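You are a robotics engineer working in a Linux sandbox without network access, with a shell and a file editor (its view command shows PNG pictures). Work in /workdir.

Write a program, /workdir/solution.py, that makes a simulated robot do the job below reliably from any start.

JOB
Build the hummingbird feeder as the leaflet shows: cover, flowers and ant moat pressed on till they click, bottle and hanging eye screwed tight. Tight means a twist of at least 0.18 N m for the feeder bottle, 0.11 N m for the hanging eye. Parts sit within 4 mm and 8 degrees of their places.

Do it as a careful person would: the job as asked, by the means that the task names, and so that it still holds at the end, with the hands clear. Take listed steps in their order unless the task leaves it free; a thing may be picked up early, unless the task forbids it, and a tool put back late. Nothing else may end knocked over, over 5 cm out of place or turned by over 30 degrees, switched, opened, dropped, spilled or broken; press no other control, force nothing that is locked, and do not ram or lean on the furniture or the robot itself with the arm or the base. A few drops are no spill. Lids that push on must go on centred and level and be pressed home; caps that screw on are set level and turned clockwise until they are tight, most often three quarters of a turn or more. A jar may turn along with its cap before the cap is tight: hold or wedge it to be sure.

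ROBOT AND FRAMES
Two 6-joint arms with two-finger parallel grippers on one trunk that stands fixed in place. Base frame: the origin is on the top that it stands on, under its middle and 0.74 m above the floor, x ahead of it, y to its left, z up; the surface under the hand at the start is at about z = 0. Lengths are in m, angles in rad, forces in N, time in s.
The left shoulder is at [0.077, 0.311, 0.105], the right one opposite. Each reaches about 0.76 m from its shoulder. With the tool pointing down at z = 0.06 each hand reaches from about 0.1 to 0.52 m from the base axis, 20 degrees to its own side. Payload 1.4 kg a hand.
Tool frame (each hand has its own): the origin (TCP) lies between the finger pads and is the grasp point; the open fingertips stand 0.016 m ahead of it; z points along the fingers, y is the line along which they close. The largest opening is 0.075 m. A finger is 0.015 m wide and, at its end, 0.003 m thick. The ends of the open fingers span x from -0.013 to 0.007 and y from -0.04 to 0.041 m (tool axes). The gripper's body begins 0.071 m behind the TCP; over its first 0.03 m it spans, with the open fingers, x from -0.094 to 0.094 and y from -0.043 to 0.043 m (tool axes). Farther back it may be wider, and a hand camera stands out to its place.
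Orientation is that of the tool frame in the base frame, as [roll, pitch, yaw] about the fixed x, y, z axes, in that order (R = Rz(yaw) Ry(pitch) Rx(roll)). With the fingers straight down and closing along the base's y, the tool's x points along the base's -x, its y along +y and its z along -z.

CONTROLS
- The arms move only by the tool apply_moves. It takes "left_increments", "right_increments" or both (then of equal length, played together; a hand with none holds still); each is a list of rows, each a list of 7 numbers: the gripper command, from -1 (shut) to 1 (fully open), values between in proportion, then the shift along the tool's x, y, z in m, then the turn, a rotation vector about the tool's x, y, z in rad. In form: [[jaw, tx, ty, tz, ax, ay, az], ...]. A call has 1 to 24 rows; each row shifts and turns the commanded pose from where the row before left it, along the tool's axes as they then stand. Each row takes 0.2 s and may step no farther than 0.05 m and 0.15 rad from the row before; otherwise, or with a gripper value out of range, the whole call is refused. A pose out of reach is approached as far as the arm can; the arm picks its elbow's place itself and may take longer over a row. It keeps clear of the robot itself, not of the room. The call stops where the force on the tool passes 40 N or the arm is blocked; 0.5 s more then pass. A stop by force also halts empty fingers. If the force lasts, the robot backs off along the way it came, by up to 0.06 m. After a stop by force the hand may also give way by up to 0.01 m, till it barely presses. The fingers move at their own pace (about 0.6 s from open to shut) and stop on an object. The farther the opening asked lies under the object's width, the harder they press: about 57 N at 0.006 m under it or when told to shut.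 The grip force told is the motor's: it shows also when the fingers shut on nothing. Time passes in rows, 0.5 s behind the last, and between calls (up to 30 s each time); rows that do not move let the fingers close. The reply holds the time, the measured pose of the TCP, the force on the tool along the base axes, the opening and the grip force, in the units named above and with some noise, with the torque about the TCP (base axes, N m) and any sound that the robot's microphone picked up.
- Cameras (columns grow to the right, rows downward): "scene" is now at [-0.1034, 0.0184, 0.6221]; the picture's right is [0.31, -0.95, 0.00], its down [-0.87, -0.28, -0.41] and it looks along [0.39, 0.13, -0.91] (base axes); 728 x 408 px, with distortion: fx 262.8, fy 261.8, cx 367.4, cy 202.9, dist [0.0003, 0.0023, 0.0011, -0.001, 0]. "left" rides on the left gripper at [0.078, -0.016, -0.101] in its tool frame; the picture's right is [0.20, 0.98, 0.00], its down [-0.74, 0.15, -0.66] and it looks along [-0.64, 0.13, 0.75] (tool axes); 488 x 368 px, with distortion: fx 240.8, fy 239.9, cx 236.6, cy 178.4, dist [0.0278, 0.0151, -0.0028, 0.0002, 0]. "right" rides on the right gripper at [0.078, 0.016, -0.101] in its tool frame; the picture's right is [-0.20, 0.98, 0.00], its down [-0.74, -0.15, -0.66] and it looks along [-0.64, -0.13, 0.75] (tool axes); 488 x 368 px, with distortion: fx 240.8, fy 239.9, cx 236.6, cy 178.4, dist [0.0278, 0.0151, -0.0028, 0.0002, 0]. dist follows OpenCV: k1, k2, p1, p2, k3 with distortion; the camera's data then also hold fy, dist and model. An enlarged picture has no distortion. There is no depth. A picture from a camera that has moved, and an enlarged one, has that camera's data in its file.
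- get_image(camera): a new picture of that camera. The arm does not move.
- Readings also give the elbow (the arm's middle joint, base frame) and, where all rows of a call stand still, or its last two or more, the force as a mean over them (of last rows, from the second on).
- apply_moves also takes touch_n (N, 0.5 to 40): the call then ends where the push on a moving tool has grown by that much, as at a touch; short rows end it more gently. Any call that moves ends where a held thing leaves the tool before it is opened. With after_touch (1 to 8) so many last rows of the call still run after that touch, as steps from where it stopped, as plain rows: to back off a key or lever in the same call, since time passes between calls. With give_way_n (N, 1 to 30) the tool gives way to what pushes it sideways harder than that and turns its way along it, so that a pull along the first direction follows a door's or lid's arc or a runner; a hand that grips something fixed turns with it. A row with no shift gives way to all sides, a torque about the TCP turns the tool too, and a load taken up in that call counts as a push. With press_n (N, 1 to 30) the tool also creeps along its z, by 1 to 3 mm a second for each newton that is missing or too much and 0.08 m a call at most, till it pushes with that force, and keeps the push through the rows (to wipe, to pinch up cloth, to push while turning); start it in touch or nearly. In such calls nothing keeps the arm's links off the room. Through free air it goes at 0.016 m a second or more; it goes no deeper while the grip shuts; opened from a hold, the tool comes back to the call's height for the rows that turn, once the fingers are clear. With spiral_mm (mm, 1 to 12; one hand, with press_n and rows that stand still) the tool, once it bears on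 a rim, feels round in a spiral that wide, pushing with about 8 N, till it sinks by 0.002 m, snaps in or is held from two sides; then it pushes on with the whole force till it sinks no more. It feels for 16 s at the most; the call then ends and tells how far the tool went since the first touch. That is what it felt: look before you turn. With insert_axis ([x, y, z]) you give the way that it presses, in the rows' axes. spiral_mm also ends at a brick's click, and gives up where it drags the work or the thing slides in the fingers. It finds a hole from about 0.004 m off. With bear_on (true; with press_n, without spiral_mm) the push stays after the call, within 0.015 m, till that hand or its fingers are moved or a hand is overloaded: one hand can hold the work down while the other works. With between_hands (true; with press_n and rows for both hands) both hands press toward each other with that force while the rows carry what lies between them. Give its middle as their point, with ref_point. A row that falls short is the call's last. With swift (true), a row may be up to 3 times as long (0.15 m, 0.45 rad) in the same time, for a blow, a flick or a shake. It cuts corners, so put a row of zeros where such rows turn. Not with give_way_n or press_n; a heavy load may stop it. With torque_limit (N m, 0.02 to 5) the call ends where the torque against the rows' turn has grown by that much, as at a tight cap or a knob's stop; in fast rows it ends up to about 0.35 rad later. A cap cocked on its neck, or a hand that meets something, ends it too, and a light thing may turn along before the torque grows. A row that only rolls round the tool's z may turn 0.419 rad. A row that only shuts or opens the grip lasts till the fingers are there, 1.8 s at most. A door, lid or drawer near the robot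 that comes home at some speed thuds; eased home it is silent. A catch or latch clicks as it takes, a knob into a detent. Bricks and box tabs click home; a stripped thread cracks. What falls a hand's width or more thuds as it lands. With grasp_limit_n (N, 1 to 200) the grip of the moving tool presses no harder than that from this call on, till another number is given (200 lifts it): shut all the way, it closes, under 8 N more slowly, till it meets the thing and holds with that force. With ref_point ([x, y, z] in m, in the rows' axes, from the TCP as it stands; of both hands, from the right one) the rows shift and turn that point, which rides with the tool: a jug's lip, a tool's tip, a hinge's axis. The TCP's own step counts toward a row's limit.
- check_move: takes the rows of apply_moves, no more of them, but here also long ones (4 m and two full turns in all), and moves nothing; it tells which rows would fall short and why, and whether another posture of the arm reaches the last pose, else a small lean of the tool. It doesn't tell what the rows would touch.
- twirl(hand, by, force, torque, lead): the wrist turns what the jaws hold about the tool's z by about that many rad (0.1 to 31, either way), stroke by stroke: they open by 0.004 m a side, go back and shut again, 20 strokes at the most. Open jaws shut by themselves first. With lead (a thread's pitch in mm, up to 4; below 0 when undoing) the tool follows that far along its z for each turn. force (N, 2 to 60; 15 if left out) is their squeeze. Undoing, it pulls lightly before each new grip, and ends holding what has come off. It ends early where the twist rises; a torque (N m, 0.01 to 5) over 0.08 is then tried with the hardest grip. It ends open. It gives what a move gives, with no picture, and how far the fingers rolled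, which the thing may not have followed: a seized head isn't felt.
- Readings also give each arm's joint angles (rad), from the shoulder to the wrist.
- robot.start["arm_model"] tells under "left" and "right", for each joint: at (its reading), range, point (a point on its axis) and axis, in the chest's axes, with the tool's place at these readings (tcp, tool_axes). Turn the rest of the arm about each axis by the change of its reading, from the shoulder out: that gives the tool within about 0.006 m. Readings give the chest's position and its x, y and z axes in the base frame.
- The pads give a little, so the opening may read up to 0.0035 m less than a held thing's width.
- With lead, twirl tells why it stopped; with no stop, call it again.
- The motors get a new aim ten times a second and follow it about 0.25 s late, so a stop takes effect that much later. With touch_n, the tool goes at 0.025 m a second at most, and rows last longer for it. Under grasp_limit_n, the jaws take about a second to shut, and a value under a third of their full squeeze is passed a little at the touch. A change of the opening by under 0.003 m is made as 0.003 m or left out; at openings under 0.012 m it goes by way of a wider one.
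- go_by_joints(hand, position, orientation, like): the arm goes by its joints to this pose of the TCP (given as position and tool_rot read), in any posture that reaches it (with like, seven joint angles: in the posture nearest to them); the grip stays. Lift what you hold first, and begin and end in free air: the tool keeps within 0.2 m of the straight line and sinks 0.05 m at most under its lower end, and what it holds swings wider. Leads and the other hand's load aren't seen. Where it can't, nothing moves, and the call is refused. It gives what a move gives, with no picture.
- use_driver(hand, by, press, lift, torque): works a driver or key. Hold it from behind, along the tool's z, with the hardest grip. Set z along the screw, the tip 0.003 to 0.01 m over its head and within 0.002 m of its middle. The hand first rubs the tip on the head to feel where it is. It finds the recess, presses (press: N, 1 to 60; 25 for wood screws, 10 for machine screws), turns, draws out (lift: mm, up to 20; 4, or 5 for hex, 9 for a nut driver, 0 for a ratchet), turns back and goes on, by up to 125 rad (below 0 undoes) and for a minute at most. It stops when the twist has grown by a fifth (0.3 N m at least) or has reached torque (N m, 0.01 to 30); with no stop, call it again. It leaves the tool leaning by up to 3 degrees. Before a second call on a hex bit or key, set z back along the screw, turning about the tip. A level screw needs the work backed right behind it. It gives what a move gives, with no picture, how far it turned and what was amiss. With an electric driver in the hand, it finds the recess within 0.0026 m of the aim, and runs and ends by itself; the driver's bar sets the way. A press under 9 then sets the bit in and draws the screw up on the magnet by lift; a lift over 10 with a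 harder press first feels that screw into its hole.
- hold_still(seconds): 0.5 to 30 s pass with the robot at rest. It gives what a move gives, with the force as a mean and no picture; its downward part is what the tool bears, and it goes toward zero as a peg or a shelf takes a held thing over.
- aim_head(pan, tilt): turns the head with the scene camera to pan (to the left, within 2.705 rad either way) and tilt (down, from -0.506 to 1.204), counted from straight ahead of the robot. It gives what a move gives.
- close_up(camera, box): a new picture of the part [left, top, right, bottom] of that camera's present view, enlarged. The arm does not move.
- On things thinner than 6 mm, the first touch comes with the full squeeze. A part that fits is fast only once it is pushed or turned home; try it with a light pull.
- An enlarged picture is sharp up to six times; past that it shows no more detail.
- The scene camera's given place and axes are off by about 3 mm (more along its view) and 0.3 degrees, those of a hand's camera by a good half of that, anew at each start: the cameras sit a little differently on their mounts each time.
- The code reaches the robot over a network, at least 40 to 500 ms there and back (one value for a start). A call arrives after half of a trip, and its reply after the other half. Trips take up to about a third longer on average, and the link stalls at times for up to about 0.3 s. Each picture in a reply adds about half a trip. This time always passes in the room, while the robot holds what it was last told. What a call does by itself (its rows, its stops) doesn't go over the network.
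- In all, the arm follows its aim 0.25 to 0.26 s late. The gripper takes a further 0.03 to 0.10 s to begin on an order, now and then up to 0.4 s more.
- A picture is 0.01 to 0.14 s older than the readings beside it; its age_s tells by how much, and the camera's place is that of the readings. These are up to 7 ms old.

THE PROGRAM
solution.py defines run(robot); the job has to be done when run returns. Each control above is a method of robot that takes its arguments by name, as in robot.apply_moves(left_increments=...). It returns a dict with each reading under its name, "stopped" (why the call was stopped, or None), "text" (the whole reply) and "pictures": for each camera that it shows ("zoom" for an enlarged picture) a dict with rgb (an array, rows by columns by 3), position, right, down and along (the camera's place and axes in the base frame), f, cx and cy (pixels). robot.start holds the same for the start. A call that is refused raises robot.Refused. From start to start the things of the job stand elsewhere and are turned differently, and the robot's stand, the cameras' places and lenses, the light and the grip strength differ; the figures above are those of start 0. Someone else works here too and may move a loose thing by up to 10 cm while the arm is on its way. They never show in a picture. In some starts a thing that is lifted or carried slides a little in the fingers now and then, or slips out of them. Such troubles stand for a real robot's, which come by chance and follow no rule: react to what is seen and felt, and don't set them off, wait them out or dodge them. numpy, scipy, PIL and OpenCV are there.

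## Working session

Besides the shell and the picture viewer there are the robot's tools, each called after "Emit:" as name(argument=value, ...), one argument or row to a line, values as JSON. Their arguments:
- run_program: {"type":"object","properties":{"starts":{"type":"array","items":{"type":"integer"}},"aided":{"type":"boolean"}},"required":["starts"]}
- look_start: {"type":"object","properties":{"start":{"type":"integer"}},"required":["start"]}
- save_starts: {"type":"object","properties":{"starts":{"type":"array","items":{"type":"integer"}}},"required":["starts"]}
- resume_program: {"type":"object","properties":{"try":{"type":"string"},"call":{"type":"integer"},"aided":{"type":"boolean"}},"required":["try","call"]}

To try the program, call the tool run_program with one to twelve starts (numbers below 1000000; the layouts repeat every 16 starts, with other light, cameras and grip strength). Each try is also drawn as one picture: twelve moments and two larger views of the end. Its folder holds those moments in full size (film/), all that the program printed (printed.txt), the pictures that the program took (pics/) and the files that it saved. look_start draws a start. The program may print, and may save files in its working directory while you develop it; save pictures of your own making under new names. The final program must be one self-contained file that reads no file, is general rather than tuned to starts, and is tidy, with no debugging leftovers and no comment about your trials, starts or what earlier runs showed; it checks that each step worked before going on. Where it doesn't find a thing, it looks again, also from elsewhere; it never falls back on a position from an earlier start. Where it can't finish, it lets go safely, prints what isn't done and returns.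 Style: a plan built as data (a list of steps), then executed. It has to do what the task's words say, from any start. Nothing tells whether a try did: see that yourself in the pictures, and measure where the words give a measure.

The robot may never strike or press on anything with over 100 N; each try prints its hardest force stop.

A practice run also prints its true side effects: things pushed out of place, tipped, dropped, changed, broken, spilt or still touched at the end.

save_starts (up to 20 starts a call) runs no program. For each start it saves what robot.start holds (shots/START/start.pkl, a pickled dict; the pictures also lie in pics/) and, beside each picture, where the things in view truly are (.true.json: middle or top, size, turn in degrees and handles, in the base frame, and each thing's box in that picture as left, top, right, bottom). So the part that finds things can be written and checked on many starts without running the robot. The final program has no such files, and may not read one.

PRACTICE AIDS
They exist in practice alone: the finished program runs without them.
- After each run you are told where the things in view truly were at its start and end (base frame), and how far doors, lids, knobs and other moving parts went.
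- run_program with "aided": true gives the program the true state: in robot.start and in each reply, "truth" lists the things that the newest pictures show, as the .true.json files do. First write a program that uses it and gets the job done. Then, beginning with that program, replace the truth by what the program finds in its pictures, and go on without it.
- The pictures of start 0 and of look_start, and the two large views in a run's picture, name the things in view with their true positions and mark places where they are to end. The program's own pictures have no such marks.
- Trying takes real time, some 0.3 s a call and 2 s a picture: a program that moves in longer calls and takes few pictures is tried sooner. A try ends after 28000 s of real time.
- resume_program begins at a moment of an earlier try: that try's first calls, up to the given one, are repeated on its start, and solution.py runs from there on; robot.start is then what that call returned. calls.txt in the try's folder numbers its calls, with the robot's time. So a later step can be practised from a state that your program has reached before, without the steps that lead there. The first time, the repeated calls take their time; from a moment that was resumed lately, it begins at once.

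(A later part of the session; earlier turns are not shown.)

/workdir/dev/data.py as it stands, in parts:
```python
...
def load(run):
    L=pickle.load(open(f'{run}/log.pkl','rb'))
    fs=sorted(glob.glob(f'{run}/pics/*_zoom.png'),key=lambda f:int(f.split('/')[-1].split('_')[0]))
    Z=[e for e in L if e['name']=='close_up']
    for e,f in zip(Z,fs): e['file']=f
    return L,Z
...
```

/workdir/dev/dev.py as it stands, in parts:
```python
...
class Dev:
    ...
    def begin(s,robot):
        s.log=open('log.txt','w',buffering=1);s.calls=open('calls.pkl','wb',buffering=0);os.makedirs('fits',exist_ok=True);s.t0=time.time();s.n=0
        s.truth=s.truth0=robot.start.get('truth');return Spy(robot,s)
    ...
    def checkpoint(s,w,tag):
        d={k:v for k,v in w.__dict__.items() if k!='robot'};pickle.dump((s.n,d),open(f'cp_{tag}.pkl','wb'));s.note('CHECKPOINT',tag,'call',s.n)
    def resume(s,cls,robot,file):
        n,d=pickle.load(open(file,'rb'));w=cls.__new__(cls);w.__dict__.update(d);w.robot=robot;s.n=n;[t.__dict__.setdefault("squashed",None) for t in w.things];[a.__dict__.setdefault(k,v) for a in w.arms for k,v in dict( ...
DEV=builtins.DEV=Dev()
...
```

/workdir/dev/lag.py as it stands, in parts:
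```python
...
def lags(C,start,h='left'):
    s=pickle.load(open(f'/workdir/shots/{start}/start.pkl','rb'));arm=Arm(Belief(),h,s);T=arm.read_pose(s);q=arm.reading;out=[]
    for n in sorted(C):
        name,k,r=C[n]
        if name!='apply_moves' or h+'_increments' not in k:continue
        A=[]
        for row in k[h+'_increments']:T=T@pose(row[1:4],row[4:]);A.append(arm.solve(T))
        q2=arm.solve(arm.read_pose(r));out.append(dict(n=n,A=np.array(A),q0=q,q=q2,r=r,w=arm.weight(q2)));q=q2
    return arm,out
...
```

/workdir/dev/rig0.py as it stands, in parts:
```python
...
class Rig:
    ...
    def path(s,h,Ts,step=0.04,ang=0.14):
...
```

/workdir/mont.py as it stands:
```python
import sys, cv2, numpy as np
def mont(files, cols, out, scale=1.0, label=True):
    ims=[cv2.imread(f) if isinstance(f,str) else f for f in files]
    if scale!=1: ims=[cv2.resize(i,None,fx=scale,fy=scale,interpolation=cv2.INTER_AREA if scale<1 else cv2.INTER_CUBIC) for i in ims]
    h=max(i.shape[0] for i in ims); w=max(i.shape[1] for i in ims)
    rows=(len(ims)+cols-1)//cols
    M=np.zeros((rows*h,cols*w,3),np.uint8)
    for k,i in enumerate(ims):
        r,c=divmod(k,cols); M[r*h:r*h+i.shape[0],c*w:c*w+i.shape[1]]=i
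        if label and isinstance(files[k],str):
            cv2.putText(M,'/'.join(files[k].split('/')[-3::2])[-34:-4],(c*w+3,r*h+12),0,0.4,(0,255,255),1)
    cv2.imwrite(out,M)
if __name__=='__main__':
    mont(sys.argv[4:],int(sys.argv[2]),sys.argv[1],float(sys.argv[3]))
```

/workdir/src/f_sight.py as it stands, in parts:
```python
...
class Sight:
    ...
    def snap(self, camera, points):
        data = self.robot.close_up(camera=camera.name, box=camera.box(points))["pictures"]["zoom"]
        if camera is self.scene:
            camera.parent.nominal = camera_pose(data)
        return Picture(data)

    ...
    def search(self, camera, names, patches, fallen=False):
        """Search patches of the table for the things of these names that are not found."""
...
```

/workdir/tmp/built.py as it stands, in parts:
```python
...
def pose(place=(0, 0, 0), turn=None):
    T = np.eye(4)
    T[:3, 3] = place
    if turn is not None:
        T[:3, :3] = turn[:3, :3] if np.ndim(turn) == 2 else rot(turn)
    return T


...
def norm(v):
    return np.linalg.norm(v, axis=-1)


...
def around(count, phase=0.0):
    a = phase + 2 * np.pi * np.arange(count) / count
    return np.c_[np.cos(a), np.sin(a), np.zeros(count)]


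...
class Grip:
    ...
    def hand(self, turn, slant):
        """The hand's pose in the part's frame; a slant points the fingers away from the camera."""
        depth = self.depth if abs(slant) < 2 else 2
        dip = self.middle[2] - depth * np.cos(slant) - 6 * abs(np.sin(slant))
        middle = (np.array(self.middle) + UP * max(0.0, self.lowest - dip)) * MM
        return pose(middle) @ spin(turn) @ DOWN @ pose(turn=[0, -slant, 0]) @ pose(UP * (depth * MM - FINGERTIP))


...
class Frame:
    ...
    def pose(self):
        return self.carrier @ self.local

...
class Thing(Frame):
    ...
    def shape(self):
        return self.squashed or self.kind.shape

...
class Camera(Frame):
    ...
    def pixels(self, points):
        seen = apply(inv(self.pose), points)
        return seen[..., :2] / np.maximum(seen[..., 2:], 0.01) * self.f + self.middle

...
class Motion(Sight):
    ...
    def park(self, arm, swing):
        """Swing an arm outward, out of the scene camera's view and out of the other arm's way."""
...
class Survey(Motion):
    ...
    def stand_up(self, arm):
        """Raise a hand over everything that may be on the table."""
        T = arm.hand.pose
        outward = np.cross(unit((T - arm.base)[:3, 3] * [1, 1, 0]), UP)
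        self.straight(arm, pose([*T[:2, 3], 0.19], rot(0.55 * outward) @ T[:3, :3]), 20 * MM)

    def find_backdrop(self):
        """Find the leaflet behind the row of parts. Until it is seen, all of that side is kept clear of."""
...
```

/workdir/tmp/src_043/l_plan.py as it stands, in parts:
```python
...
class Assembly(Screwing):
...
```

View /workdir/tmp/a.png

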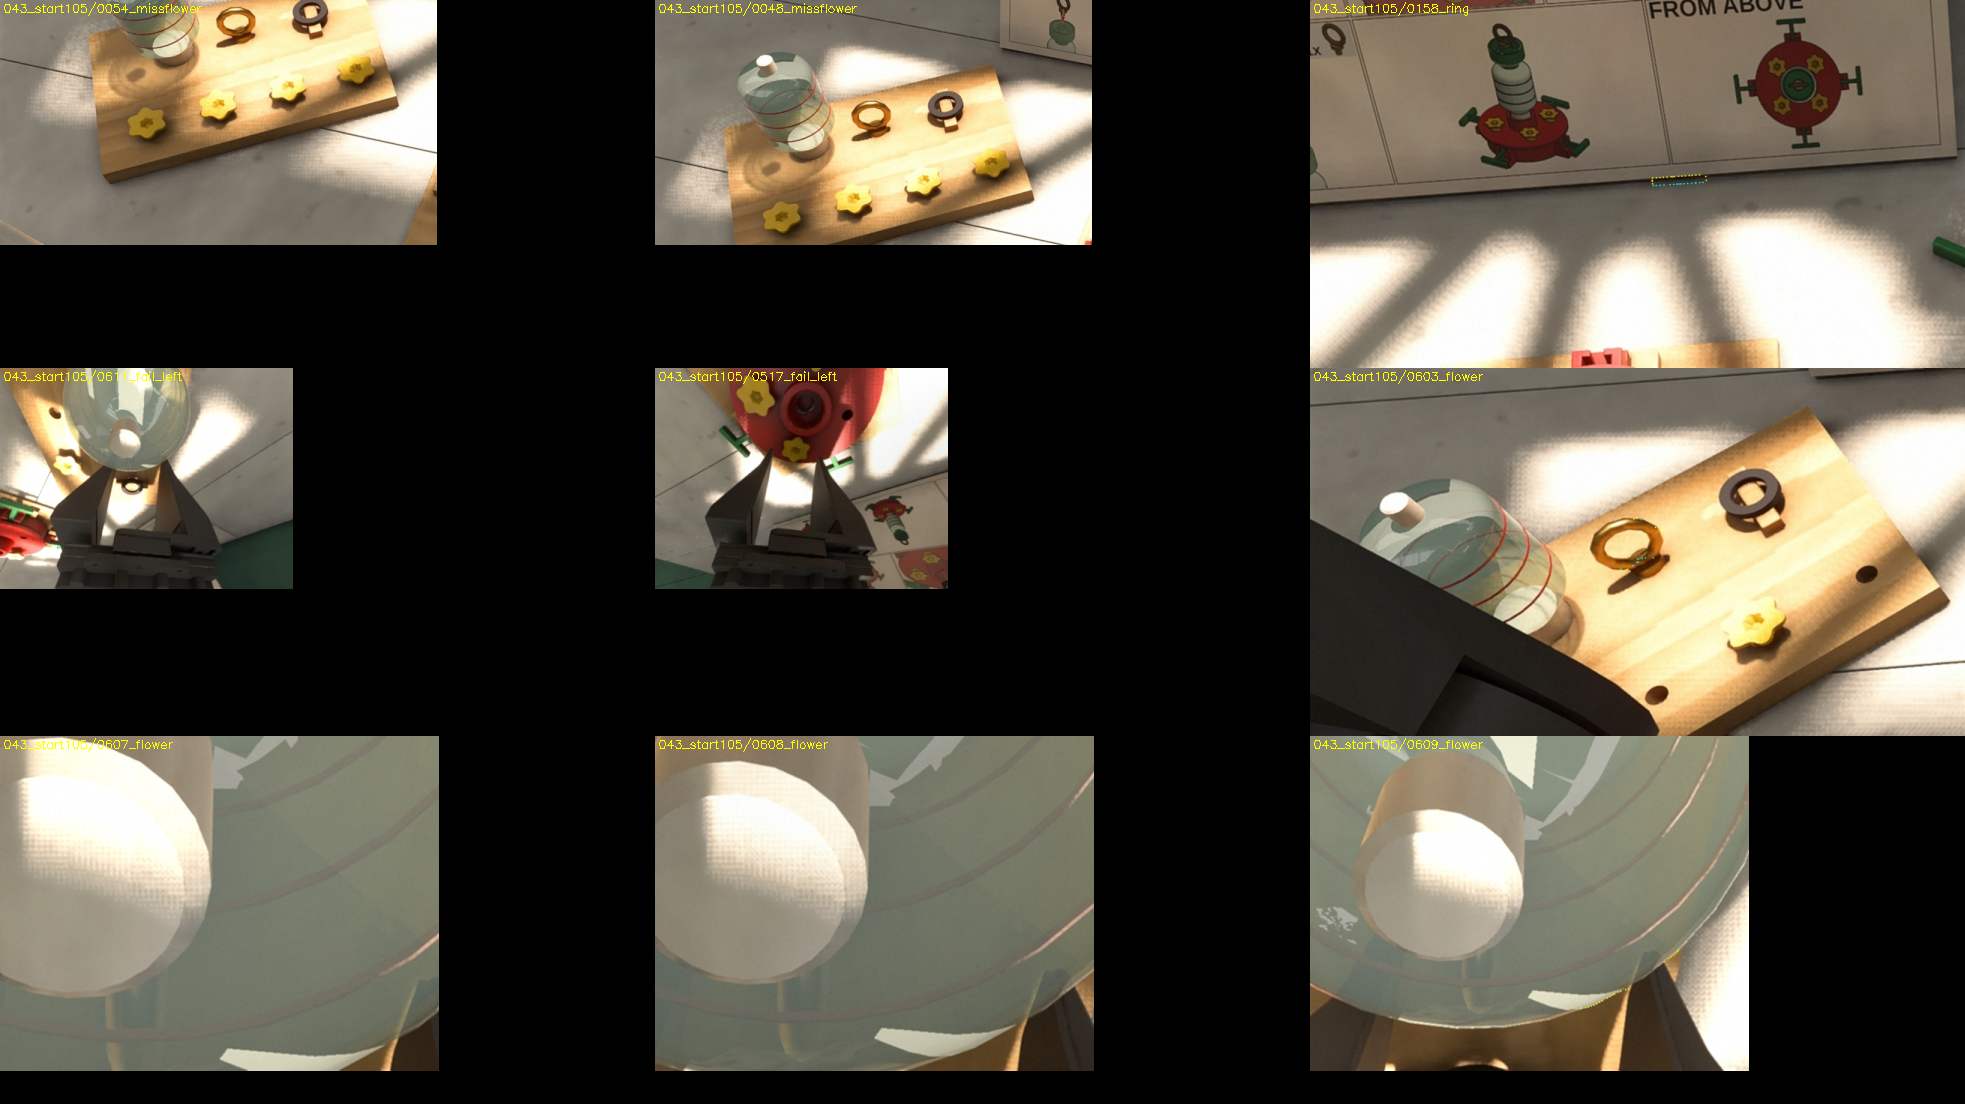

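Emit:
save_starts(
  starts=[200,201,202,203,204,205,206,207,208,209,210,211,212,213,214,215,216,217,218,219],
)

```text
shots/200: start.pkl, pics/000_scene.true.json, pics/000_right.true.json, pics/000_left.true.json
shots/201: start.pkl, pics/000_scene.true.json, pics/000_right.true.json, pics/000_left.true.json
shots/202: start.pkl, pics/000_scene.true.json, pics/000_right.true.json, pics/000_left.true.json
shots/203: start.pkl, pics/000_scene.true.json, pics/000_right.true.json, pics/000_left.true.json
shots/204: start.pkl, pics/000_scene.true.json, pics/000_right.true.json, pics/000_left.true.json
shots/205: start.pkl, pics/000_scene.true.json, pics/000_right.true.json, pics/000_left.true.json
shots/206: start.pkl, pics/000_scene.true.json, pics/000_right.true.json, pics/000_left.true.json
shots/207: start.pkl, pics/000_scene.true.json, pics/000_right.true.json, pics/000_left.true.json
shots/208: start.pkl, pics/000_scene.true.json, pics/000_right.true.json, pics/000_left.true.json
shots/209: start.pkl, pics/000_scene.true.json, pics/000_right.true.json, pics/000_left.true.json
shots/210: start.pkl, pics/000_scene.true.json, pics/000_right.true.json, pics/000_left.true.json
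shots/211: start.pkl, pics/000_scene.true.json, pics/000_right.true.json, pics/000_left.true.json
shots/212: start.pkl, pics/000_scene.true.json, pics/000_right.true.json, pics/000_left.true.json
shots/213: start.pkl, pics/000_scene.true.json, pics/000_right.true.json, pics/000_left.true.json
shots/214: start.pkl, pics/000_scene.true.json, pics/000_right.true.json, pics/000_left.true.json
shots/215: start.pkl, pics/000_scene.true.json, pics/000_right.true.json, pics/000_left.true.json
shots/216: start.pkl, pics/000_scene.true.json, pics/000_right.true.json, pics/000_left.true.json
shots/217: start.pkl, pics/000_scene.true.json, pics/000_right.true.json, pics/000_left.true.json
shots/218: start.pkl, pics/000_scene.true.json, pics/000_right.true.json, pics/000_left.true.json
shots/219: start.pkl, pics/000_scene.true.json, pics/000_right.true.json, pics/000_left.true.json
```

Emit:
save_starts(
  starts=[220,221,222,223,224,225,226,227,228,229,230,231,232,233,234,235,236,237,238,239],
)

```text
shots/220: start.pkl, pics/000_scene.true.json, pics/000_right.true.json, pics/000_left.true.json
shots/221: start.pkl, pics/000_scene.true.json, pics/000_right.true.json, pics/000_left.true.json
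shots/222: start.pkl, pics/000_scene.true.json, pics/000_right.true.json, pics/000_left.true.json
shots/223: start.pkl, pics/000_scene.true.json, pics/000_right.true.json, pics/000_left.true.json
shots/224: start.pkl, pics/000_scene.true.json, pics/000_right.true.json, pics/000_left.true.json
shots/225: start.pkl, pics/000_scene.true.json, pics/000_right.true.json, pics/000_left.true.json
shots/226: start.pkl, pics/000_scene.true.json, pics/000_right.true.json, pics/000_left.true.json
shots/227: start.pkl, pics/000_scene.true.json, pics/000_right.true.json, pics/000_left.true.json
shots/228: start.pkl, pics/000_scene.true.json, pics/000_right.true.json, pics/000_left.true.json
shots/229: start.pkl, pics/000_scene.true.json, pics/000_right.true.json, pics/000_left.true.json
shots/230: start.pkl, pics/000_scene.true.json, pics/000_right.true.json, pics/000_left.true.json
shots/231: start.pkl, pics/000_scene.true.json, pics/000_right.true.json, pics/000_left.true.json
shots/232: start.pkl, pics/000_scene.true.json, pics/000_right.true.json, pics/000_left.true.json
shots/233: start.pkl, pics/000_scene.true.json, pics/000_right.true.json, pics/000_left.true.json
shots/234: start.pkl, pics/000_scene.true.json, pics/000_right.true.json, pics/000_left.true.json
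shots/235: start.pkl, pics/000_scene.true.json, pics/000_right.true.json, pics/000_left.true.json
shots/236: start.pkl, pics/000_scene.true.json, pics/000_right.true.json, pics/000_left.true.json
shots/237: start.pkl, pics/000_scene.true.json, pics/000_right.true.json, pics/000_left.true.json
shots/238: start.pkl, pics/000_scene.true.json, pics/000_right.true.json, pics/000_left.true.json
shots/239: start.pkl, pics/000_scene.true.json, pics/000_right.true.json, pics/000_left.true.json
```

```bash
cd /workdir && cat > tmp/sun.py <<'E'
import sys,cv2,numpy as np;sys.path.insert(0,'/workdir')
from mont import mont
ims=[]
for n in range(int(sys.argv[1]),int(sys.argv[2])):
    im=cv2.imread(f'shots/{n}/pics/000_scene.png')
    if im is None: continue
    im=cv2.resize(im[20:330,130:620],None,fx=0.45,fy=0.45,interpolation=cv2.INTER_AREA);cv2.putText(im,str(n),(3,14),0,0.5,(0,255,255),1);ims.append(im)
mont(ims,7,'tmp/a.png')
E
python3 tmp/sun.py 200 240
```

```text
(no output)
```

View /workdir/tmp/a.png

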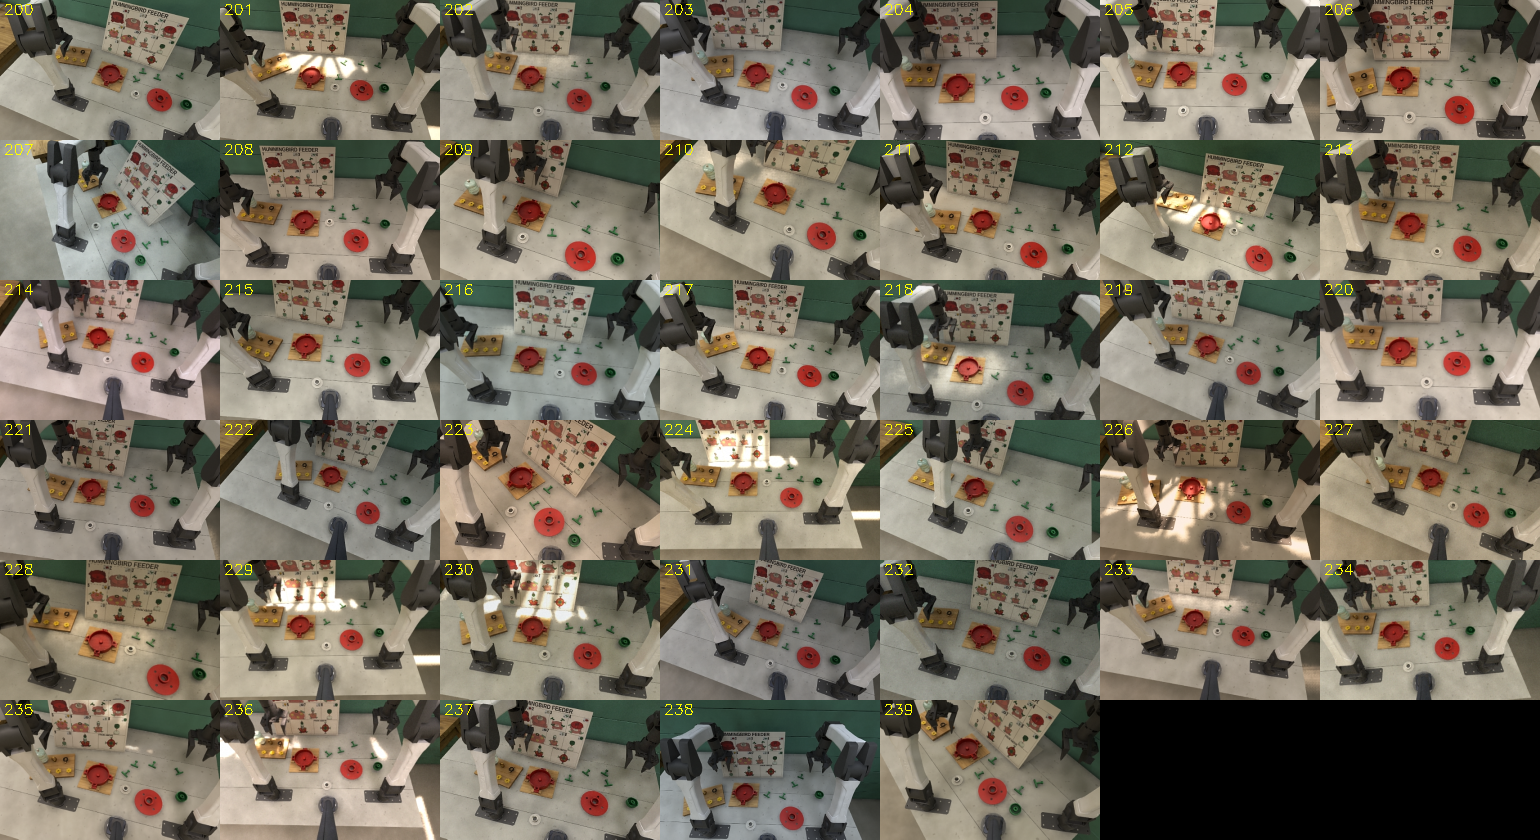

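```bash
cd /workdir && cat > tmp/sol_rec.py <<'E'
import sys;sys.path.insert(0,'/workdir/dev')
from dev import *
from l_plan import *
def run(robot):
    robot=DEV.begin(robot);w=Assembly(robot)
    for arm in w.arms: w.stand_up(arm)
    w.search(w.scene,("dish","cover"),PATCHES);w.find_backdrop()
    swings,pan,tilt=LOOKOUTS[0]
    for arm,swing in sorted(zip(w.arms,swings),key=lambda item:abs(item[0].hand.pose[1,3])): w.park(arm,swing)
    robot.aim_head(pan=pan,tilt=tilt);w.snap(w.scene,np.array(PATCHES));DEV.checkpoint(w,'look')
    boxes=[w.scene.box(np.vstack([h+around(8)*(PATCH+0.09) for h in m+around(2,np.pi/2)*PATCH])) for m in PATCHES]
    px=w.scene.pixels(np.array([(x,y,z) for x in np.arange(0.04,0.64,0.02) for y in np.arange(-0.38,0.66,0.02) for z in (0,0.1)]))
    cells={(int(u//120),int(v//67)) for u,v in px if 0<=u<720 and 0<=v<402}
    boxes+=[[120*i,67*j,120*i+122,67*j+68] for i,j in sorted(cells)]
    R=[]
    for b in boxes:
        d=dict(robot.close_up(camera='scene',box=b)['pictures']['zoom']);d['rgb']=cv2.imencode('.png',np.asarray(d['rgb'],np.uint8))[1];R.append((b,d))
    pickle.dump(R,open('tiles.pkl','wb'));print(len(R),w.leaflet_score,[t.name for t in w.things if t.found])
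E
cp tmp/sol_rec.py solution.py; sync
```

```text
(no output)
```

Emit:
run_program(
  starts=[105,201,212,224,226,229,230,236,218,223],
  aided=true,
)

```text
start 105: the program ran to its end; ended at 29 s after 52 calls; force stops 0; side effects: none; picture: runs/046_start105/film.png
truly, at the start (base frame, m): float valve middle [0.234, -0.001, 0.009], turned -82.0 degrees; perch middle [0.308, -0.017, 0.005], turned -170.0 degrees; perch middle [0.431, -0.052, 0.005], turned 146.0 degrees; perch middle [0.438, -0.166, 0.005], turned 163.0 degrees; perch middle [0.433, -0.276, 0.005], turned 154.0 degrees; sealing ring middle [0.4, 0.386, 0.023], turned -56.0 degrees; feeder cover middle [0.231, -0.156, 0.014], turned -82.0 degrees; flower port middle [0.258, 0.462, 0.016], turned -56.0 degrees; flower port middle [0.289, 0.417, 0.016], turned -56.0 degrees; flower port middle [0.32, 0.371, 0.016], turned -56.0 degrees; flower port middle [0.35, 0.325, 0.016], turned -56.0 degrees; feeder bottle middle [0.336, 0.481, 0.059], turned -56.0 degrees; ant moat middle [0.249, -0.281, 0.017], turned -70.0 degrees; hanging eye middle [0.367, 0.435, 0.026], turned -56.0 degrees; parts board middle [0.337, 0.425, 0.011], turned -56.0 degrees; feeder dish middle [0.288, 0.15, 0.02], turned -90.0 degrees
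truly, at the end (base frame, m): float valve middle [0.234, -0.001, 0.009], turned -82.0 degrees; perch middle [0.308, -0.017, 0.005], turned -170.0 degrees; perch middle [0.431, -0.052, 0.005], turned 146.0 degrees; perch middle [0.438, -0.166, 0.005], turned 163.0 degrees; perch middle [0.433, -0.276, 0.005], turned 154.0 degrees; sealing ring middle [0.4, 0.386, 0.023], turned -56.0 degrees; feeder cover middle [0.231, -0.156, 0.014], turned -82.0 degrees; flower port middle [0.258, 0.462, 0.016], turned -56.0 degrees; flower port middle [0.289, 0.417, 0.016], turned -56.0 degrees; flower port middle [0.32, 0.371, 0.016], turned -56.0 degrees; flower port middle [0.35, 0.325, 0.016], turned -56.0 degrees; feeder bottle middle [0.336, 0.481, 0.059], turned -56.0 degrees; ant moat middle [0.249, -0.281, 0.017], turned -70.0 degrees; hanging eye middle [0.367, 0.435, 0.026], turned -56.0 degrees
31 0.7476586 ['dish', 'cover']

start 201: the program ran to its end; ended at 35 s after 52 calls; force stops 0; side effects: none; picture: runs/046_start201/film.png
truly, at the start (base frame, m): float valve middle [0.234, -0.001, 0.009], turned -82.0 degrees; perch middle [0.308, -0.017, 0.005], turned -170.0 degrees; perch middle [0.431, -0.052, 0.005], turned 146.0 degrees; perch middle [0.438, -0.166, 0.005], turned 163.0 degrees; perch middle [0.433, -0.276, 0.005], turned 154.0 degrees; sealing ring middle [0.4, 0.386, 0.023], turned -56.0 degrees; feeder cover middle [0.231, -0.156, 0.014], turned -82.0 degrees; flower port middle [0.258, 0.462, 0.016], turned -56.0 degrees; flower port middle [0.289, 0.417, 0.016], turned -56.0 degrees; flower port middle [0.32, 0.371, 0.016], turned -56.0 degrees; flower port middle [0.35, 0.325, 0.016], turned -56.0 degrees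; feeder bottle middle [0.336, 0.481, 0.059], turned -56.0 degrees; ant moat middle [0.249, -0.281, 0.017], turned -70.0 degrees; hanging eye middle [0.367, 0.435, 0.026], turned -56.0 degrees; parts board middle [0.337, 0.425, 0.011], turned -56.0 degrees; feeder dish middle [0.288, 0.15, 0.02], turned -90.0 degrees
truly, at the end (base frame, m): float valve middle [0.234, -0.001, 0.009], turned -82.0 degrees; perch middle [0.308, -0.017, 0.005], turned -170.0 degrees; perch middle [0.431, -0.052, 0.005], turned 146.0 degrees; perch middle [0.438, -0.166, 0.005], turned 163.0 degrees; perch middle [0.433, -0.276, 0.005], turned 154.0 degrees; sealing ring middle [0.4, 0.386, 0.023], turned -56.0 degrees; feeder cover middle [0.231, -0.156, 0.014], turned -82.0 degrees; flower port middle [0.258, 0.462, 0.016], turned -56.0 degrees; flower port middle [0.289, 0.417, 0.016], turned -56.0 degrees; flower port middle [0.32, 0.371, 0.016], turned -56.0 degrees; flower port middle [0.35, 0.325, 0.016], turned -56.0 degrees; feeder bottle middle [0.336, 0.481, 0.059], turned -56.0 degrees; ant moat middle [0.249, -0.281, 0.017], turned -70.0 degrees; hanging eye middle [0.367, 0.435, 0.026], turned -56.0 degrees
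31 0.9303311 ['dish', 'cover']

start 212: the program ran to its end; ended at 33 s after 53 calls; force stops 0; side effects: none; picture: runs/046_start212/film.png
truly, at the start (base frame, m): float valve middle [0.287, 0.006, 0.009], turned -102.0 degrees; perch middle [0.379, -0.011, 0.005], turned 172.0 degrees; perch middle [0.358, -0.088, 0.005], turned 154.0 degrees; perch middle [0.482, -0.181, 0.005], turned 170.0 degrees; perch middle [0.331, -0.297, 0.005], turned 172.0 degrees; sealing ring middle [0.412, 0.378, 0.023], turned -85.0 degrees; feeder cover middle [0.181, -0.151, 0.014], turned -80.0 degrees; flower port middle [0.324, 0.512, 0.016], turned -85.0 degrees; flower port middle [0.329, 0.458, 0.016], turned -85.0 degrees; flower port middle [0.334, 0.403, 0.016], turned -85.0 degrees; flower port middle [0.339, 0.348, 0.016], turned -85.0 degrees; feeder bottle middle [0.401, 0.492, 0.059], turned -85.0 degrees; ant moat middle [0.235, -0.291, 0.017], turned -114.0 degrees; hanging eye middle [0.406, 0.437, 0.026], turned -85.0 degrees; parts board middle [0.375, 0.442, 0.011], turned -85.0 degrees; feeder dish middle [0.288, 0.15, 0.02], turned -90.0 degrees
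truly, at the end (base frame, m): float valve middle [0.287, 0.006, 0.009], turned -102.0 degrees; perch middle [0.379, -0.011, 0.005], turned 172.0 degrees; perch middle [0.358, -0.088, 0.005], turned 154.0 degrees; perch middle [0.482, -0.181, 0.005], turned 170.0 degrees; perch middle [0.331, -0.297, 0.005], turned 172.0 degrees; sealing ring middle [0.412, 0.378, 0.023], turned -85.0 degrees; feeder cover middle [0.181, -0.151, 0.014], turned -80.0 degrees; flower port middle [0.324, 0.512, 0.016], turned -85.0 degrees; flower port middle [0.329, 0.458, 0.016], turned -85.0 degrees; flower port middle [0.334, 0.403, 0.016], turned -85.0 degrees; flower port middle [0.339, 0.348, 0.016], turned -85.0 degrees; feeder bottle middle [0.401, 0.492, 0.059], turned -85.0 degrees; ant moat middle [0.235, -0.291, 0.017], turned -114.0 degrees; hanging eye middle [0.406, 0.437, 0.026], turned -85.0 degrees
32 0.85707366 ['dish', 'cover']

start 224: the program ran to its end; ended at 51 s after 49 calls; force stops 0; side effects: none; picture: runs/046_start224/film.png
truly, at the start (base frame, m): float valve middle [0.293, 0.004, 0.009], turned -90.0 degrees; perch middle [0.4, -0.011, 0.005], turned 173.0 degrees; perch middle [0.342, -0.076, 0.005], turned 175.0 degrees; perch middle [0.416, -0.151, 0.005], turned -162.0 degrees; perch middle [0.321, -0.217, 0.005], turned 159.0 degrees; sealing ring middle [0.371, 0.363, 0.023], turned -96.0 degrees; feeder cover middle [0.187, -0.142, 0.014], turned -113.0 degrees; flower port middle [0.312, 0.512, 0.016], turned -96.0 degrees; flower port middle [0.306, 0.457, 0.016], turned -96.0 degrees; flower port middle [0.3, 0.403, 0.016], turned -96.0 degrees; flower port middle [0.294, 0.348, 0.016], turned -96.0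 degrees; feeder bottle middle [0.384, 0.477, 0.059], turned -96.0 degrees; ant moat middle [0.287, -0.311, 0.017], turned -99.0 degrees; hanging eye middle [0.378, 0.422, 0.026], turned -96.0 degrees; parts board middle [0.349, 0.433, 0.011], turned -96.0 degrees; feeder dish middle [0.288, 0.15, 0.02], turned -90.0 degrees
truly, at the end (base frame, m): float valve middle [0.293, 0.004, 0.009], turned -90.0 degrees; perch middle [0.4, -0.011, 0.005], turned 173.0 degrees; perch middle [0.342, -0.076, 0.005], turned 175.0 degrees; perch middle [0.416, -0.151, 0.005], turned -162.0 degrees; perch middle [0.321, -0.217, 0.005], turned 159.0 degrees; sealing ring middle [0.371, 0.363, 0.023], turned -96.0 degrees; feeder cover middle [0.187, -0.142, 0.014], turned -113.0 degrees; flower port middle [0.312, 0.512, 0.016], turned -96.0 degrees; flower port middle [0.306, 0.457, 0.016], turned -96.0 degrees; flower port middle [0.3, 0.403, 0.016], turned -96.0 degrees; flower port middle [0.294, 0.348, 0.016], turned -96.0 degrees; feeder bottle middle [0.384, 0.477, 0.059], turned -96.0 degrees; ant moat middle [0.287, -0.311, 0.017], turned -99.0 degrees; hanging eye middle [0.378, 0.422, 0.026], turned -96.0 degrees
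28 0.83781207 ['dish', 'cover']

start 226: the program ran to its end; ended at 43 s after 53 calls; force stops 0; side effects: none; picture: runs/046_start226/film.png
truly, at the start (base frame, m): float valve middle [0.133, 0.013, 0.009], turned -113.0 degrees; perch middle [0.298, 0.009, 0.005], turned 179.0 degrees; perch middle [0.36, -0.103, 0.005], turned -165.0 degrees; perch middle [0.306, -0.181, 0.005], turned -167.0 degrees; perch middle [0.496, -0.162, 0.005], turned -180.0 degrees; sealing ring middle [0.271, 0.393, 0.023], turned -77.0 degrees; feeder cover middle [0.169, -0.135, 0.014], turned -86.0 degrees; flower port middle [0.166, 0.514, 0.016], turned -77.0 degrees; flower port middle [0.178, 0.46, 0.016], turned -77.0 degrees; flower port middle [0.203, 0.353, 0.016], turned -77.0 degrees; feeder bottle middle [0.245, 0.504, 0.059], turned -77.0 degrees; ant moat middle [0.237, -0.29, 0.017], turned -74.0 degrees; feeder dish middle [0.288, 0.15, 0.02], turned -90.0 degrees; parts board middle [0.226, 0.451, 0.011], turned -77.0 degrees; leaflet middle [0.569, 0.097, 0.133], turned -84.0 degrees
truly, at the end (base frame, m): float valve middle [0.133, 0.013, 0.009], turned -113.0 degrees; perch middle [0.298, 0.009, 0.005], turned 179.0 degrees; perch middle [0.36, -0.103, 0.005], turned -165.0 degrees; perch middle [0.306, -0.181, 0.005], turned -167.0 degrees; perch middle [0.496, -0.162, 0.005], turned -180.0 degrees; sealing ring middle [0.271, 0.393, 0.023], turned -77.0 degrees; feeder cover middle [0.169, -0.135, 0.014], turned -86.0 degrees; flower port middle [0.166, 0.514, 0.016], turned -77.0 degrees; flower port middle [0.178, 0.46, 0.016], turned -77.0 degrees; flower port middle [0.19, 0.407, 0.016], turned -77.0 degrees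; flower port middle [0.203, 0.353, 0.016], turned -77.0 degrees; feeder bottle middle [0.245, 0.504, 0.059], turned -77.0 degrees; ant moat middle [0.237, -0.29, 0.017], turned -74.0 degrees; hanging eye middle [0.257, 0.451, 0.026], turned -77.0 degrees; parts board middle [0.226, 0.451, 0.011], turned -77.0 degrees
31 0.7817274 ['dish', 'cover']

start 229: the program ran to its end; ended at 53 s after 53 calls; force stops 0; side effects: none; picture: runs/046_start229/film.png
truly, at the start (base frame, m): float valve middle [0.158, -0.006, 0.009], turned -92.0 degrees; perch middle [0.324, -0.003, 0.005], turned -150.0 degrees; perch middle [0.452, -0.111, 0.005], turned -150.0 degrees; perch middle [0.32, -0.156, 0.005], turned 162.0 degrees; perch middle [0.454, -0.261, 0.005], turned 161.0 degrees; sealing ring middle [0.395, 0.32, 0.023], turned -93.0 degrees; feeder cover middle [0.196, -0.148, 0.014], turned -75.0 degrees; flower port middle [0.327, 0.465, 0.016], turned -93.0 degrees; flower port middle [0.324, 0.411, 0.016], turned -93.0 degrees; flower port middle [0.322, 0.356, 0.016], turned -93.0 degrees; flower port middle [0.319, 0.301, 0.016], turned -93.0 degrees; feeder bottle middle [0.401, 0.434, 0.059], turned -93.0 degrees; ant moat middle [0.232, -0.309, 0.017], turned -98.0 degrees; hanging eye middle [0.398, 0.38, 0.026], turned -93.0 degrees; parts board middle [0.368, 0.388, 0.011], turned -93.0 degrees; feeder dish middle [0.288, 0.15, 0.02], turned -90.0 degrees
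truly, at the end (base frame, m): float valve middle [0.158, -0.006, 0.009], turned -92.0 degrees; perch middle [0.324, -0.003, 0.005], turned -150.0 degrees; perch middle [0.452, -0.111, 0.005], turned -150.0 degrees; perch middle [0.32, -0.156, 0.005], turned 162.0 degrees; perch middle [0.454, -0.261, 0.005], turned 161.0 degrees; sealing ring middle [0.395, 0.32, 0.023], turned -93.0 degrees; feeder cover middle [0.196, -0.148, 0.014], turned -75.0 degrees; flower port middle [0.327, 0.465, 0.016], turned -93.0 degrees; flower port middle [0.324, 0.411, 0.016], turned -93.0 degrees; flower port middle [0.322, 0.356, 0.016], turned -93.0 degrees; flower port middle [0.319, 0.301, 0.016], turned -93.0 degrees; feeder bottle middle [0.401, 0.434, 0.059], turned -93.0 degrees; ant moat middle [0.232, -0.309, 0.017], turned -98.0 degrees; hanging eye middle [0.398, 0.38, 0.026], turned -93.0 degrees
31 0.6980731 ['dish', 'cover']

start 230: the program ran to its end; ended at 39 s after 60 calls; force stops 0; side effects: none; picture: runs/046_start230/film.png
truly, at the start (base frame, m): float valve middle [0.152, 0.062, 0.009], turned -68.0 degrees; perch middle [0.34, -0.036, 0.005], turned -156.0 degrees; perch middle [0.326, -0.109, 0.005], turned -178.0 degrees; perch middle [0.388, -0.189, 0.005], turned -153.0 degrees; perch middle [0.357, -0.267, 0.005], turned 156.0 degrees; sealing ring middle [0.322, 0.374, 0.023], turned -60.0 degrees; feeder cover middle [0.18, -0.143, 0.014], turned -108.0 degrees; flower port middle [0.186, 0.46, 0.016], turned -60.0 degrees; flower port middle [0.241, 0.365, 0.016], turned -60.0 degrees; flower port middle [0.268, 0.317, 0.016], turned -60.0 degrees; feeder bottle middle [0.264, 0.474, 0.059], turned -60.0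 degrees; ant moat middle [0.275, -0.319, 0.017], turned -122.0 degrees; hanging eye middle [0.292, 0.426, 0.026], turned -60.0 degrees; leaflet middle [0.534, 0.157, 0.133], turned -87.0 degrees; feeder dish middle [0.288, 0.15, 0.02], turned -90.0 degrees; parts board middle [0.262, 0.417, 0.011], turned -60.0 degrees
truly, at the end (base frame, m): float valve middle [0.152, 0.062, 0.009], turned -68.0 degrees; perch middle [0.34, -0.036, 0.005], turned -156.0 degrees; perch middle [0.326, -0.109, 0.005], turned -178.0 degrees; perch middle [0.388, -0.189, 0.005], turned -153.0 degrees; perch middle [0.357, -0.267, 0.005], turned 156.0 degrees; sealing ring middle [0.322, 0.374, 0.023], turned -60.0 degrees; feeder cover middle [0.18, -0.143, 0.014], turned -108.0 degrees; flower port middle [0.186, 0.46, 0.016], turned -60.0 degrees; flower port middle [0.213, 0.412, 0.016], turned -60.0 degrees; flower port middle [0.241, 0.365, 0.016], turned -60.0 degrees; flower port middle [0.268, 0.317, 0.016], turned -60.0 degrees; feeder bottle middle [0.264, 0.474, 0.059], turned -60.0 degrees; ant moat middle [0.275, -0.319, 0.017], turned -122.0 degrees; hanging eye middle [0.292, 0.426, 0.026], turned -60.0 degrees; parts board middle [0.262, 0.417, 0.011], turned -60.0 degrees
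38 0.6672569 ['dish', 'cover']

start 236: the program ran to its end; ended at 34 s after 50 calls; force stops 0; side effects: none; picture: runs/046_start236/film.png
truly, at the start (base frame, m): float valve middle [0.118, 0.009, 0.009], turned -56.0 degrees; perch middle [0.336, 0.007, 0.005], turned -137.0 degrees; perch middle [0.364, -0.073, 0.005], turned -162.0 degrees; perch middle [0.412, -0.162, 0.005], turned -158.0 degrees; perch middle [0.323, -0.28, 0.005], turned -168.0 degrees; sealing ring middle [0.399, 0.315, 0.023], turned -92.0 degrees; feeder cover middle [0.222, -0.136, 0.014], turned -76.0 degrees; flower port middle [0.33, 0.46, 0.016], turned -92.0 degrees; flower port middle [0.327, 0.405, 0.016], turned -92.0 degrees; flower port middle [0.325, 0.35, 0.016], turned -92.0 degrees; flower port middle [0.323, 0.295, 0.016], turned -92.0 degrees; feeder bottle middle [0.403, 0.43, 0.059], turned -92.0 degrees; ant moat middle [0.237, -0.289, 0.017], turned -89.0 degrees; hanging eye middle [0.401, 0.375, 0.026], turned -92.0 degrees; parts board middle [0.372, 0.383, 0.011], turned -92.0 degrees; feeder dish middle [0.288, 0.15, 0.02], turned -90.0 degrees
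truly, at the end (base frame, m): float valve middle [0.118, 0.009, 0.009], turned -56.0 degrees; perch middle [0.336, 0.007, 0.005], turned -137.0 degrees; perch middle [0.364, -0.073, 0.005], turned -162.0 degrees; perch middle [0.412, -0.162, 0.005], turned -158.0 degrees; perch middle [0.323, -0.28, 0.005], turned -168.0 degrees; sealing ring middle [0.399, 0.315, 0.023], turned -92.0 degrees; feeder cover middle [0.222, -0.136, 0.014], turned -76.0 degrees; flower port middle [0.33, 0.46, 0.016], turned -92.0 degrees; flower port middle [0.327, 0.405, 0.016], turned -92.0 degrees; flower port middle [0.325, 0.35, 0.016], turned -92.0 degrees; flower port middle [0.323, 0.295, 0.016], turned -92.0 degrees; feeder bottle middle [0.403, 0.43, 0.059], turned -92.0 degrees; ant moat middle [0.237, -0.289, 0.017], turned -89.0 degrees; hanging eye middle [0.401, 0.375, 0.026], turned -92.0 degrees
28 0.71284026 ['dish', 'cover']

start 218: the program ran to its end; ended at 34 s after 56 calls; force stops 0; side effects: none; picture: runs/046_start218/film.png
truly, at the start (base frame, m): float valve middle [0.09, 0.072, 0.009], turned -121.0 degrees; perch middle [0.263, -0.009, 0.005], turned 148.0 degrees; perch middle [0.421, -0.113, 0.005], turned 177.0 degrees; perch middle [0.343, -0.19, 0.005], turned -166.0 degrees; perch middle [0.455, -0.205, 0.005], turned -173.0 degrees; sealing ring middle [0.406, 0.317, 0.023], turned -95.0 degrees; feeder cover middle [0.176, -0.136, 0.014], turned -98.0 degrees; flower port middle [0.343, 0.465, 0.016], turned -95.0 degrees; flower port middle [0.338, 0.41, 0.016], turned -95.0 degrees; flower port middle [0.334, 0.356, 0.016], turned -95.0 degrees; flower port middle [0.329, 0.301, 0.016], turned -95.0 degrees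; feeder bottle middle [0.415, 0.431, 0.059], turned -95.0 degrees; ant moat middle [0.266, -0.278, 0.017], turned -90.0 degrees; hanging eye middle [0.411, 0.377, 0.026], turned -95.0 degrees; parts board middle [0.382, 0.387, 0.011], turned -95.0 degrees; feeder dish middle [0.288, 0.15, 0.02], turned -90.0 degrees
truly, at the end (base frame, m): float valve middle [0.09, 0.072, 0.009], turned -121.0 degrees; perch middle [0.263, -0.009, 0.005], turned 148.0 degrees; perch middle [0.421, -0.113, 0.005], turned 177.0 degrees; perch middle [0.343, -0.19, 0.005], turned -166.0 degrees; perch middle [0.455, -0.205, 0.005], turned -173.0 degrees; sealing ring middle [0.406, 0.317, 0.023], turned -95.0 degrees; feeder cover middle [0.176, -0.136, 0.014], turned -98.0 degrees; flower port middle [0.343, 0.465, 0.016], turned -95.0 degrees; flower port middle [0.338, 0.41, 0.016], turned -95.0 degrees; flower port middle [0.334, 0.356, 0.016], turned -95.0 degrees; flower port middle [0.329, 0.301, 0.016], turned -95.0 degrees; feeder bottle middle [0.415, 0.431, 0.059], turned -95.0 degrees; ant moat middle [0.266, -0.278, 0.017], turned -90.0 degrees; hanging eye middle [0.411, 0.377, 0.026], turned -95.0 degrees
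34 0.8657671 ['dish', 'cover']

start 223: the program ran to its end; ended at 29 s after 60 calls; force stops 0; side effects: none; picture: runs/046_start223/film.png
truly, at the start (base frame, m): float valve middle [0.194, 0.198, 0.009], turned -113.0 degrees; perch middle [0.334, 0.039, 0.005], turned 142.0 degrees; perch middle [0.243, 0.095, 0.005], turned 130.0 degrees; perch middle [0.187, -0.105, 0.005], turned 144.0 degrees; perch middle [0.233, -0.192, 0.005], turned 107.0 degrees; sealing ring middle [0.528, 0.358, 0.023], turned -130.0 degrees; feeder cover middle [0.161, 0.023, 0.014], turned -135.0 degrees; flower port middle [0.561, 0.516, 0.016], turned -130.0 degrees; flower port middle [0.526, 0.473, 0.016], turned -130.0 degrees; flower port middle [0.491, 0.431, 0.016], turned -130.0 degrees; flower port middle [0.455, 0.389, 0.016], turned -130.0 degrees; feeder bottle middle [0.601, 0.446, 0.059], turned -130.0 degrees; ant moat middle [0.083, -0.084, 0.017], turned -96.0 degrees; hanging eye middle [0.566, 0.404, 0.026], turned -130.0 degrees; feeder dish middle [0.38, 0.185, 0.02], turned -135.0 degrees; parts board middle [0.548, 0.429, 0.011], turned -130.0 degrees
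truly, at the end (base frame, m): float valve middle [0.194, 0.198, 0.009], turned -113.0 degrees; perch middle [0.334, 0.039, 0.005], turned 142.0 degrees; perch middle [0.243, 0.095, 0.005], turned 130.0 degrees; perch middle [0.187, -0.105, 0.005], turned 144.0 degrees; perch middle [0.233, -0.192, 0.005], turned 107.0 degrees; sealing ring middle [0.528, 0.358, 0.023], turned -130.0 degrees; feeder cover middle [0.161, 0.023, 0.014], turned -135.0 degrees; flower port middle [0.561, 0.516, 0.016], turned -130.0 degrees; flower port middle [0.526, 0.473, 0.016], turned -130.0 degrees; flower port middle [0.491, 0.431, 0.016], turned -130.0 degrees; flower port middle [0.455, 0.389, 0.016], turned -130.0 degrees; feeder bottle middle [0.601, 0.446, 0.059], turned -130.0 degrees; ant moat middle [0.083, -0.084, 0.017], turned -96.0 degrees; hanging eye middle [0.566, 0.404, 0.026], turned -130.0 degrees; leaflet middle [0.511, -0.002, 0.133], turned -132.0 degrees
39 0.79823935 ['dish', 'cover']
```

```bash
cd /workdir && ls -d runs/04[45]* 2>/dev/null | tr '\n' ' '; cat > dev/emu.py <<'E'
import sys,glob,json,io;sys.path.insert(0,'/workdir/dev')
from dev import *
from l_plan import *
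NAMES={'float valve':'valve','perch':'perch','sealing ring':'ring','feeder cover':'cover','flower port':'flower','feeder bottle':'bottle','ant moat':'moat','hanging eye':'eye','feeder dish':'dish'}
def truth(n):
    T={}
    for s in os.listdir('/workdir/shots'):
        if int(s)%16==n%16:
            for f in glob.glob(f'/workdir/shots/{s}/pics/*.true.json'):
                j=json.load(open(f));j=j if isinstance(j,list) else j['things']
                for t in j:
                    if t['name'] in NAMES: T[(NAMES[t['name']],*np.round(t['middle'],2))]=np.array(t['middle'])
    out=[]
    for k,v in T.items():
        if not any(a==k[0] and norm(b-v)<0.01 for a,b in out): out.append((k[0],v))
    return sorted(out,key=lambda t:t[0])
class Emu:
    def __init__(s,run):
        s.R=pickle.load(open(run+'/tiles.pkl','rb'))
        for b,d in s.R: d['rgb']=cv2.imdecode(d['rgb'],1)
        s.w=DEV.resume(Assembly,s,run+'/cp_look.pkl');c=s.w.scene;s.M=np.zeros((408*6,728*6,3),np.uint8);s.count=0
        for b,d in sorted(s.R,key=lambda x:x[1]['f']):
            k=6*c.f/d['f'];A=np.array([[k,0,6*c.middle[0]-.5-k*(d['cx']-.5)],[0,k,6*c.middle[1]-.5-k*(d['cy']-.5)]])
            cv2.warpAffine(d['rgb'],A,s.M.shape[1::-1],s.M,cv2.INTER_LINEAR,cv2.BORDER_TRANSPARENT)
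    def close_up(s,camera,box):
        s.count+=1
        for b,d in s.R:
            if np.abs(np.subtract(b,box)).max()<3: return dict(pictures=dict(zoom=d))
        c=s.w.scene;z=728/(box[2]-box[0]);d=dict(s.R[0][1]);d.update(f=c.f*z,cx=(c.middle[0]-box[0])*z,cy=(c.middle[1]-box[1])*z)
        d['rgb']=cv2.resize(s.M[box[1]*6:box[3]*6,box[0]*6:box[2]*6],None,fx=z/6,fy=z/6,interpolation=cv2.INTER_AREA)
        return dict(pictures=dict(zoom=d))
DEV.looked=DEV.missed=lambda *a:None;DEV.log=io.StringIO()
E
python3 - <<'E'
import json;j=json.load(open('/workdir/shots/201/pics/000_scene.true.json'));print(str(j)[:300])
E
cat > tmp/em4.py <<'E'
import sys;sys.path.insert(0,'/workdir/dev')
from emu import *
from mont import mont
ims=[]
for run in sorted(glob.glob('runs/046_start*')):
    n=int(run.split('start')[1])
    if sys.argv[1:] and str(n) not in sys.argv: continue
    e=Emu(run);w=e.w;t0=time.time();w.search(w.scene,KINDS,PATCHES);TT=truth(n)
    miss=[(a,p) for a,p in TT if not any(t.found and norm(t.centre-p)<0.015 for t in w.all(a))]
    wrong=[(t.name,(t.centre/MM).round()) for t in w.things if t.found and not any(a==t.name and norm(t.centre-p)<0.015 for a,p in TT)]
    print(n,len(TT),'pics',e.count,'%.0fs'%(time.time()-t0),'missed',[a for a,p in miss],'wrong',wrong,flush=True)
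    for a,p in miss:
        u,v=(w.scene.pixels(p)*6).astype(int);im=cv2.resize(e.M[v-80:v+80,u-80:u+80,::-1],None,fx=1.4,fy=1.4);cv2.putText(im,f'{n} {a}',(3,14),0,0.5,(255,0,0),1);ims.append(im)
if ims: mont(ims,6,'tmp/a.png')
E
python3 tmp/em4.py
```

```text
{'time_s': 0.0, 'things': [{'name': 'float valve', 'centre': [0.234, -0.001, 0.009], 'size': [0.054, 0.054, 0.018], 'yaw': -82.0, 'tilt': 0, 'foot_top_z': [0.0, 0.018], 'box': [375, 205, 396, 224]}, {'name': 'perch', 'centre': [0.308, -0.017, 0.005], 'size': [0.039, 0.044, 0.01], 'yaw': -170.0, 'tilTraceback (most recent call last):
  File "/workdir/tmp/em4.py", line 8, in <module>
    e=Emu(run);w=e.w;t0=time.time();w.search(w.scene,KINDS,PATCHES);TT=truth(n)
                                                                       ~~~~~^^^
  File "/workdir/dev/emu.py", line 12, in truth
    if t['name'] in NAMES: T[(NAMES[t['name']],*np.round(t['middle'],2))]=np.array(t['middle'])
                                                                                   ~^^^^^^^^^^
KeyError: 'middle'
```

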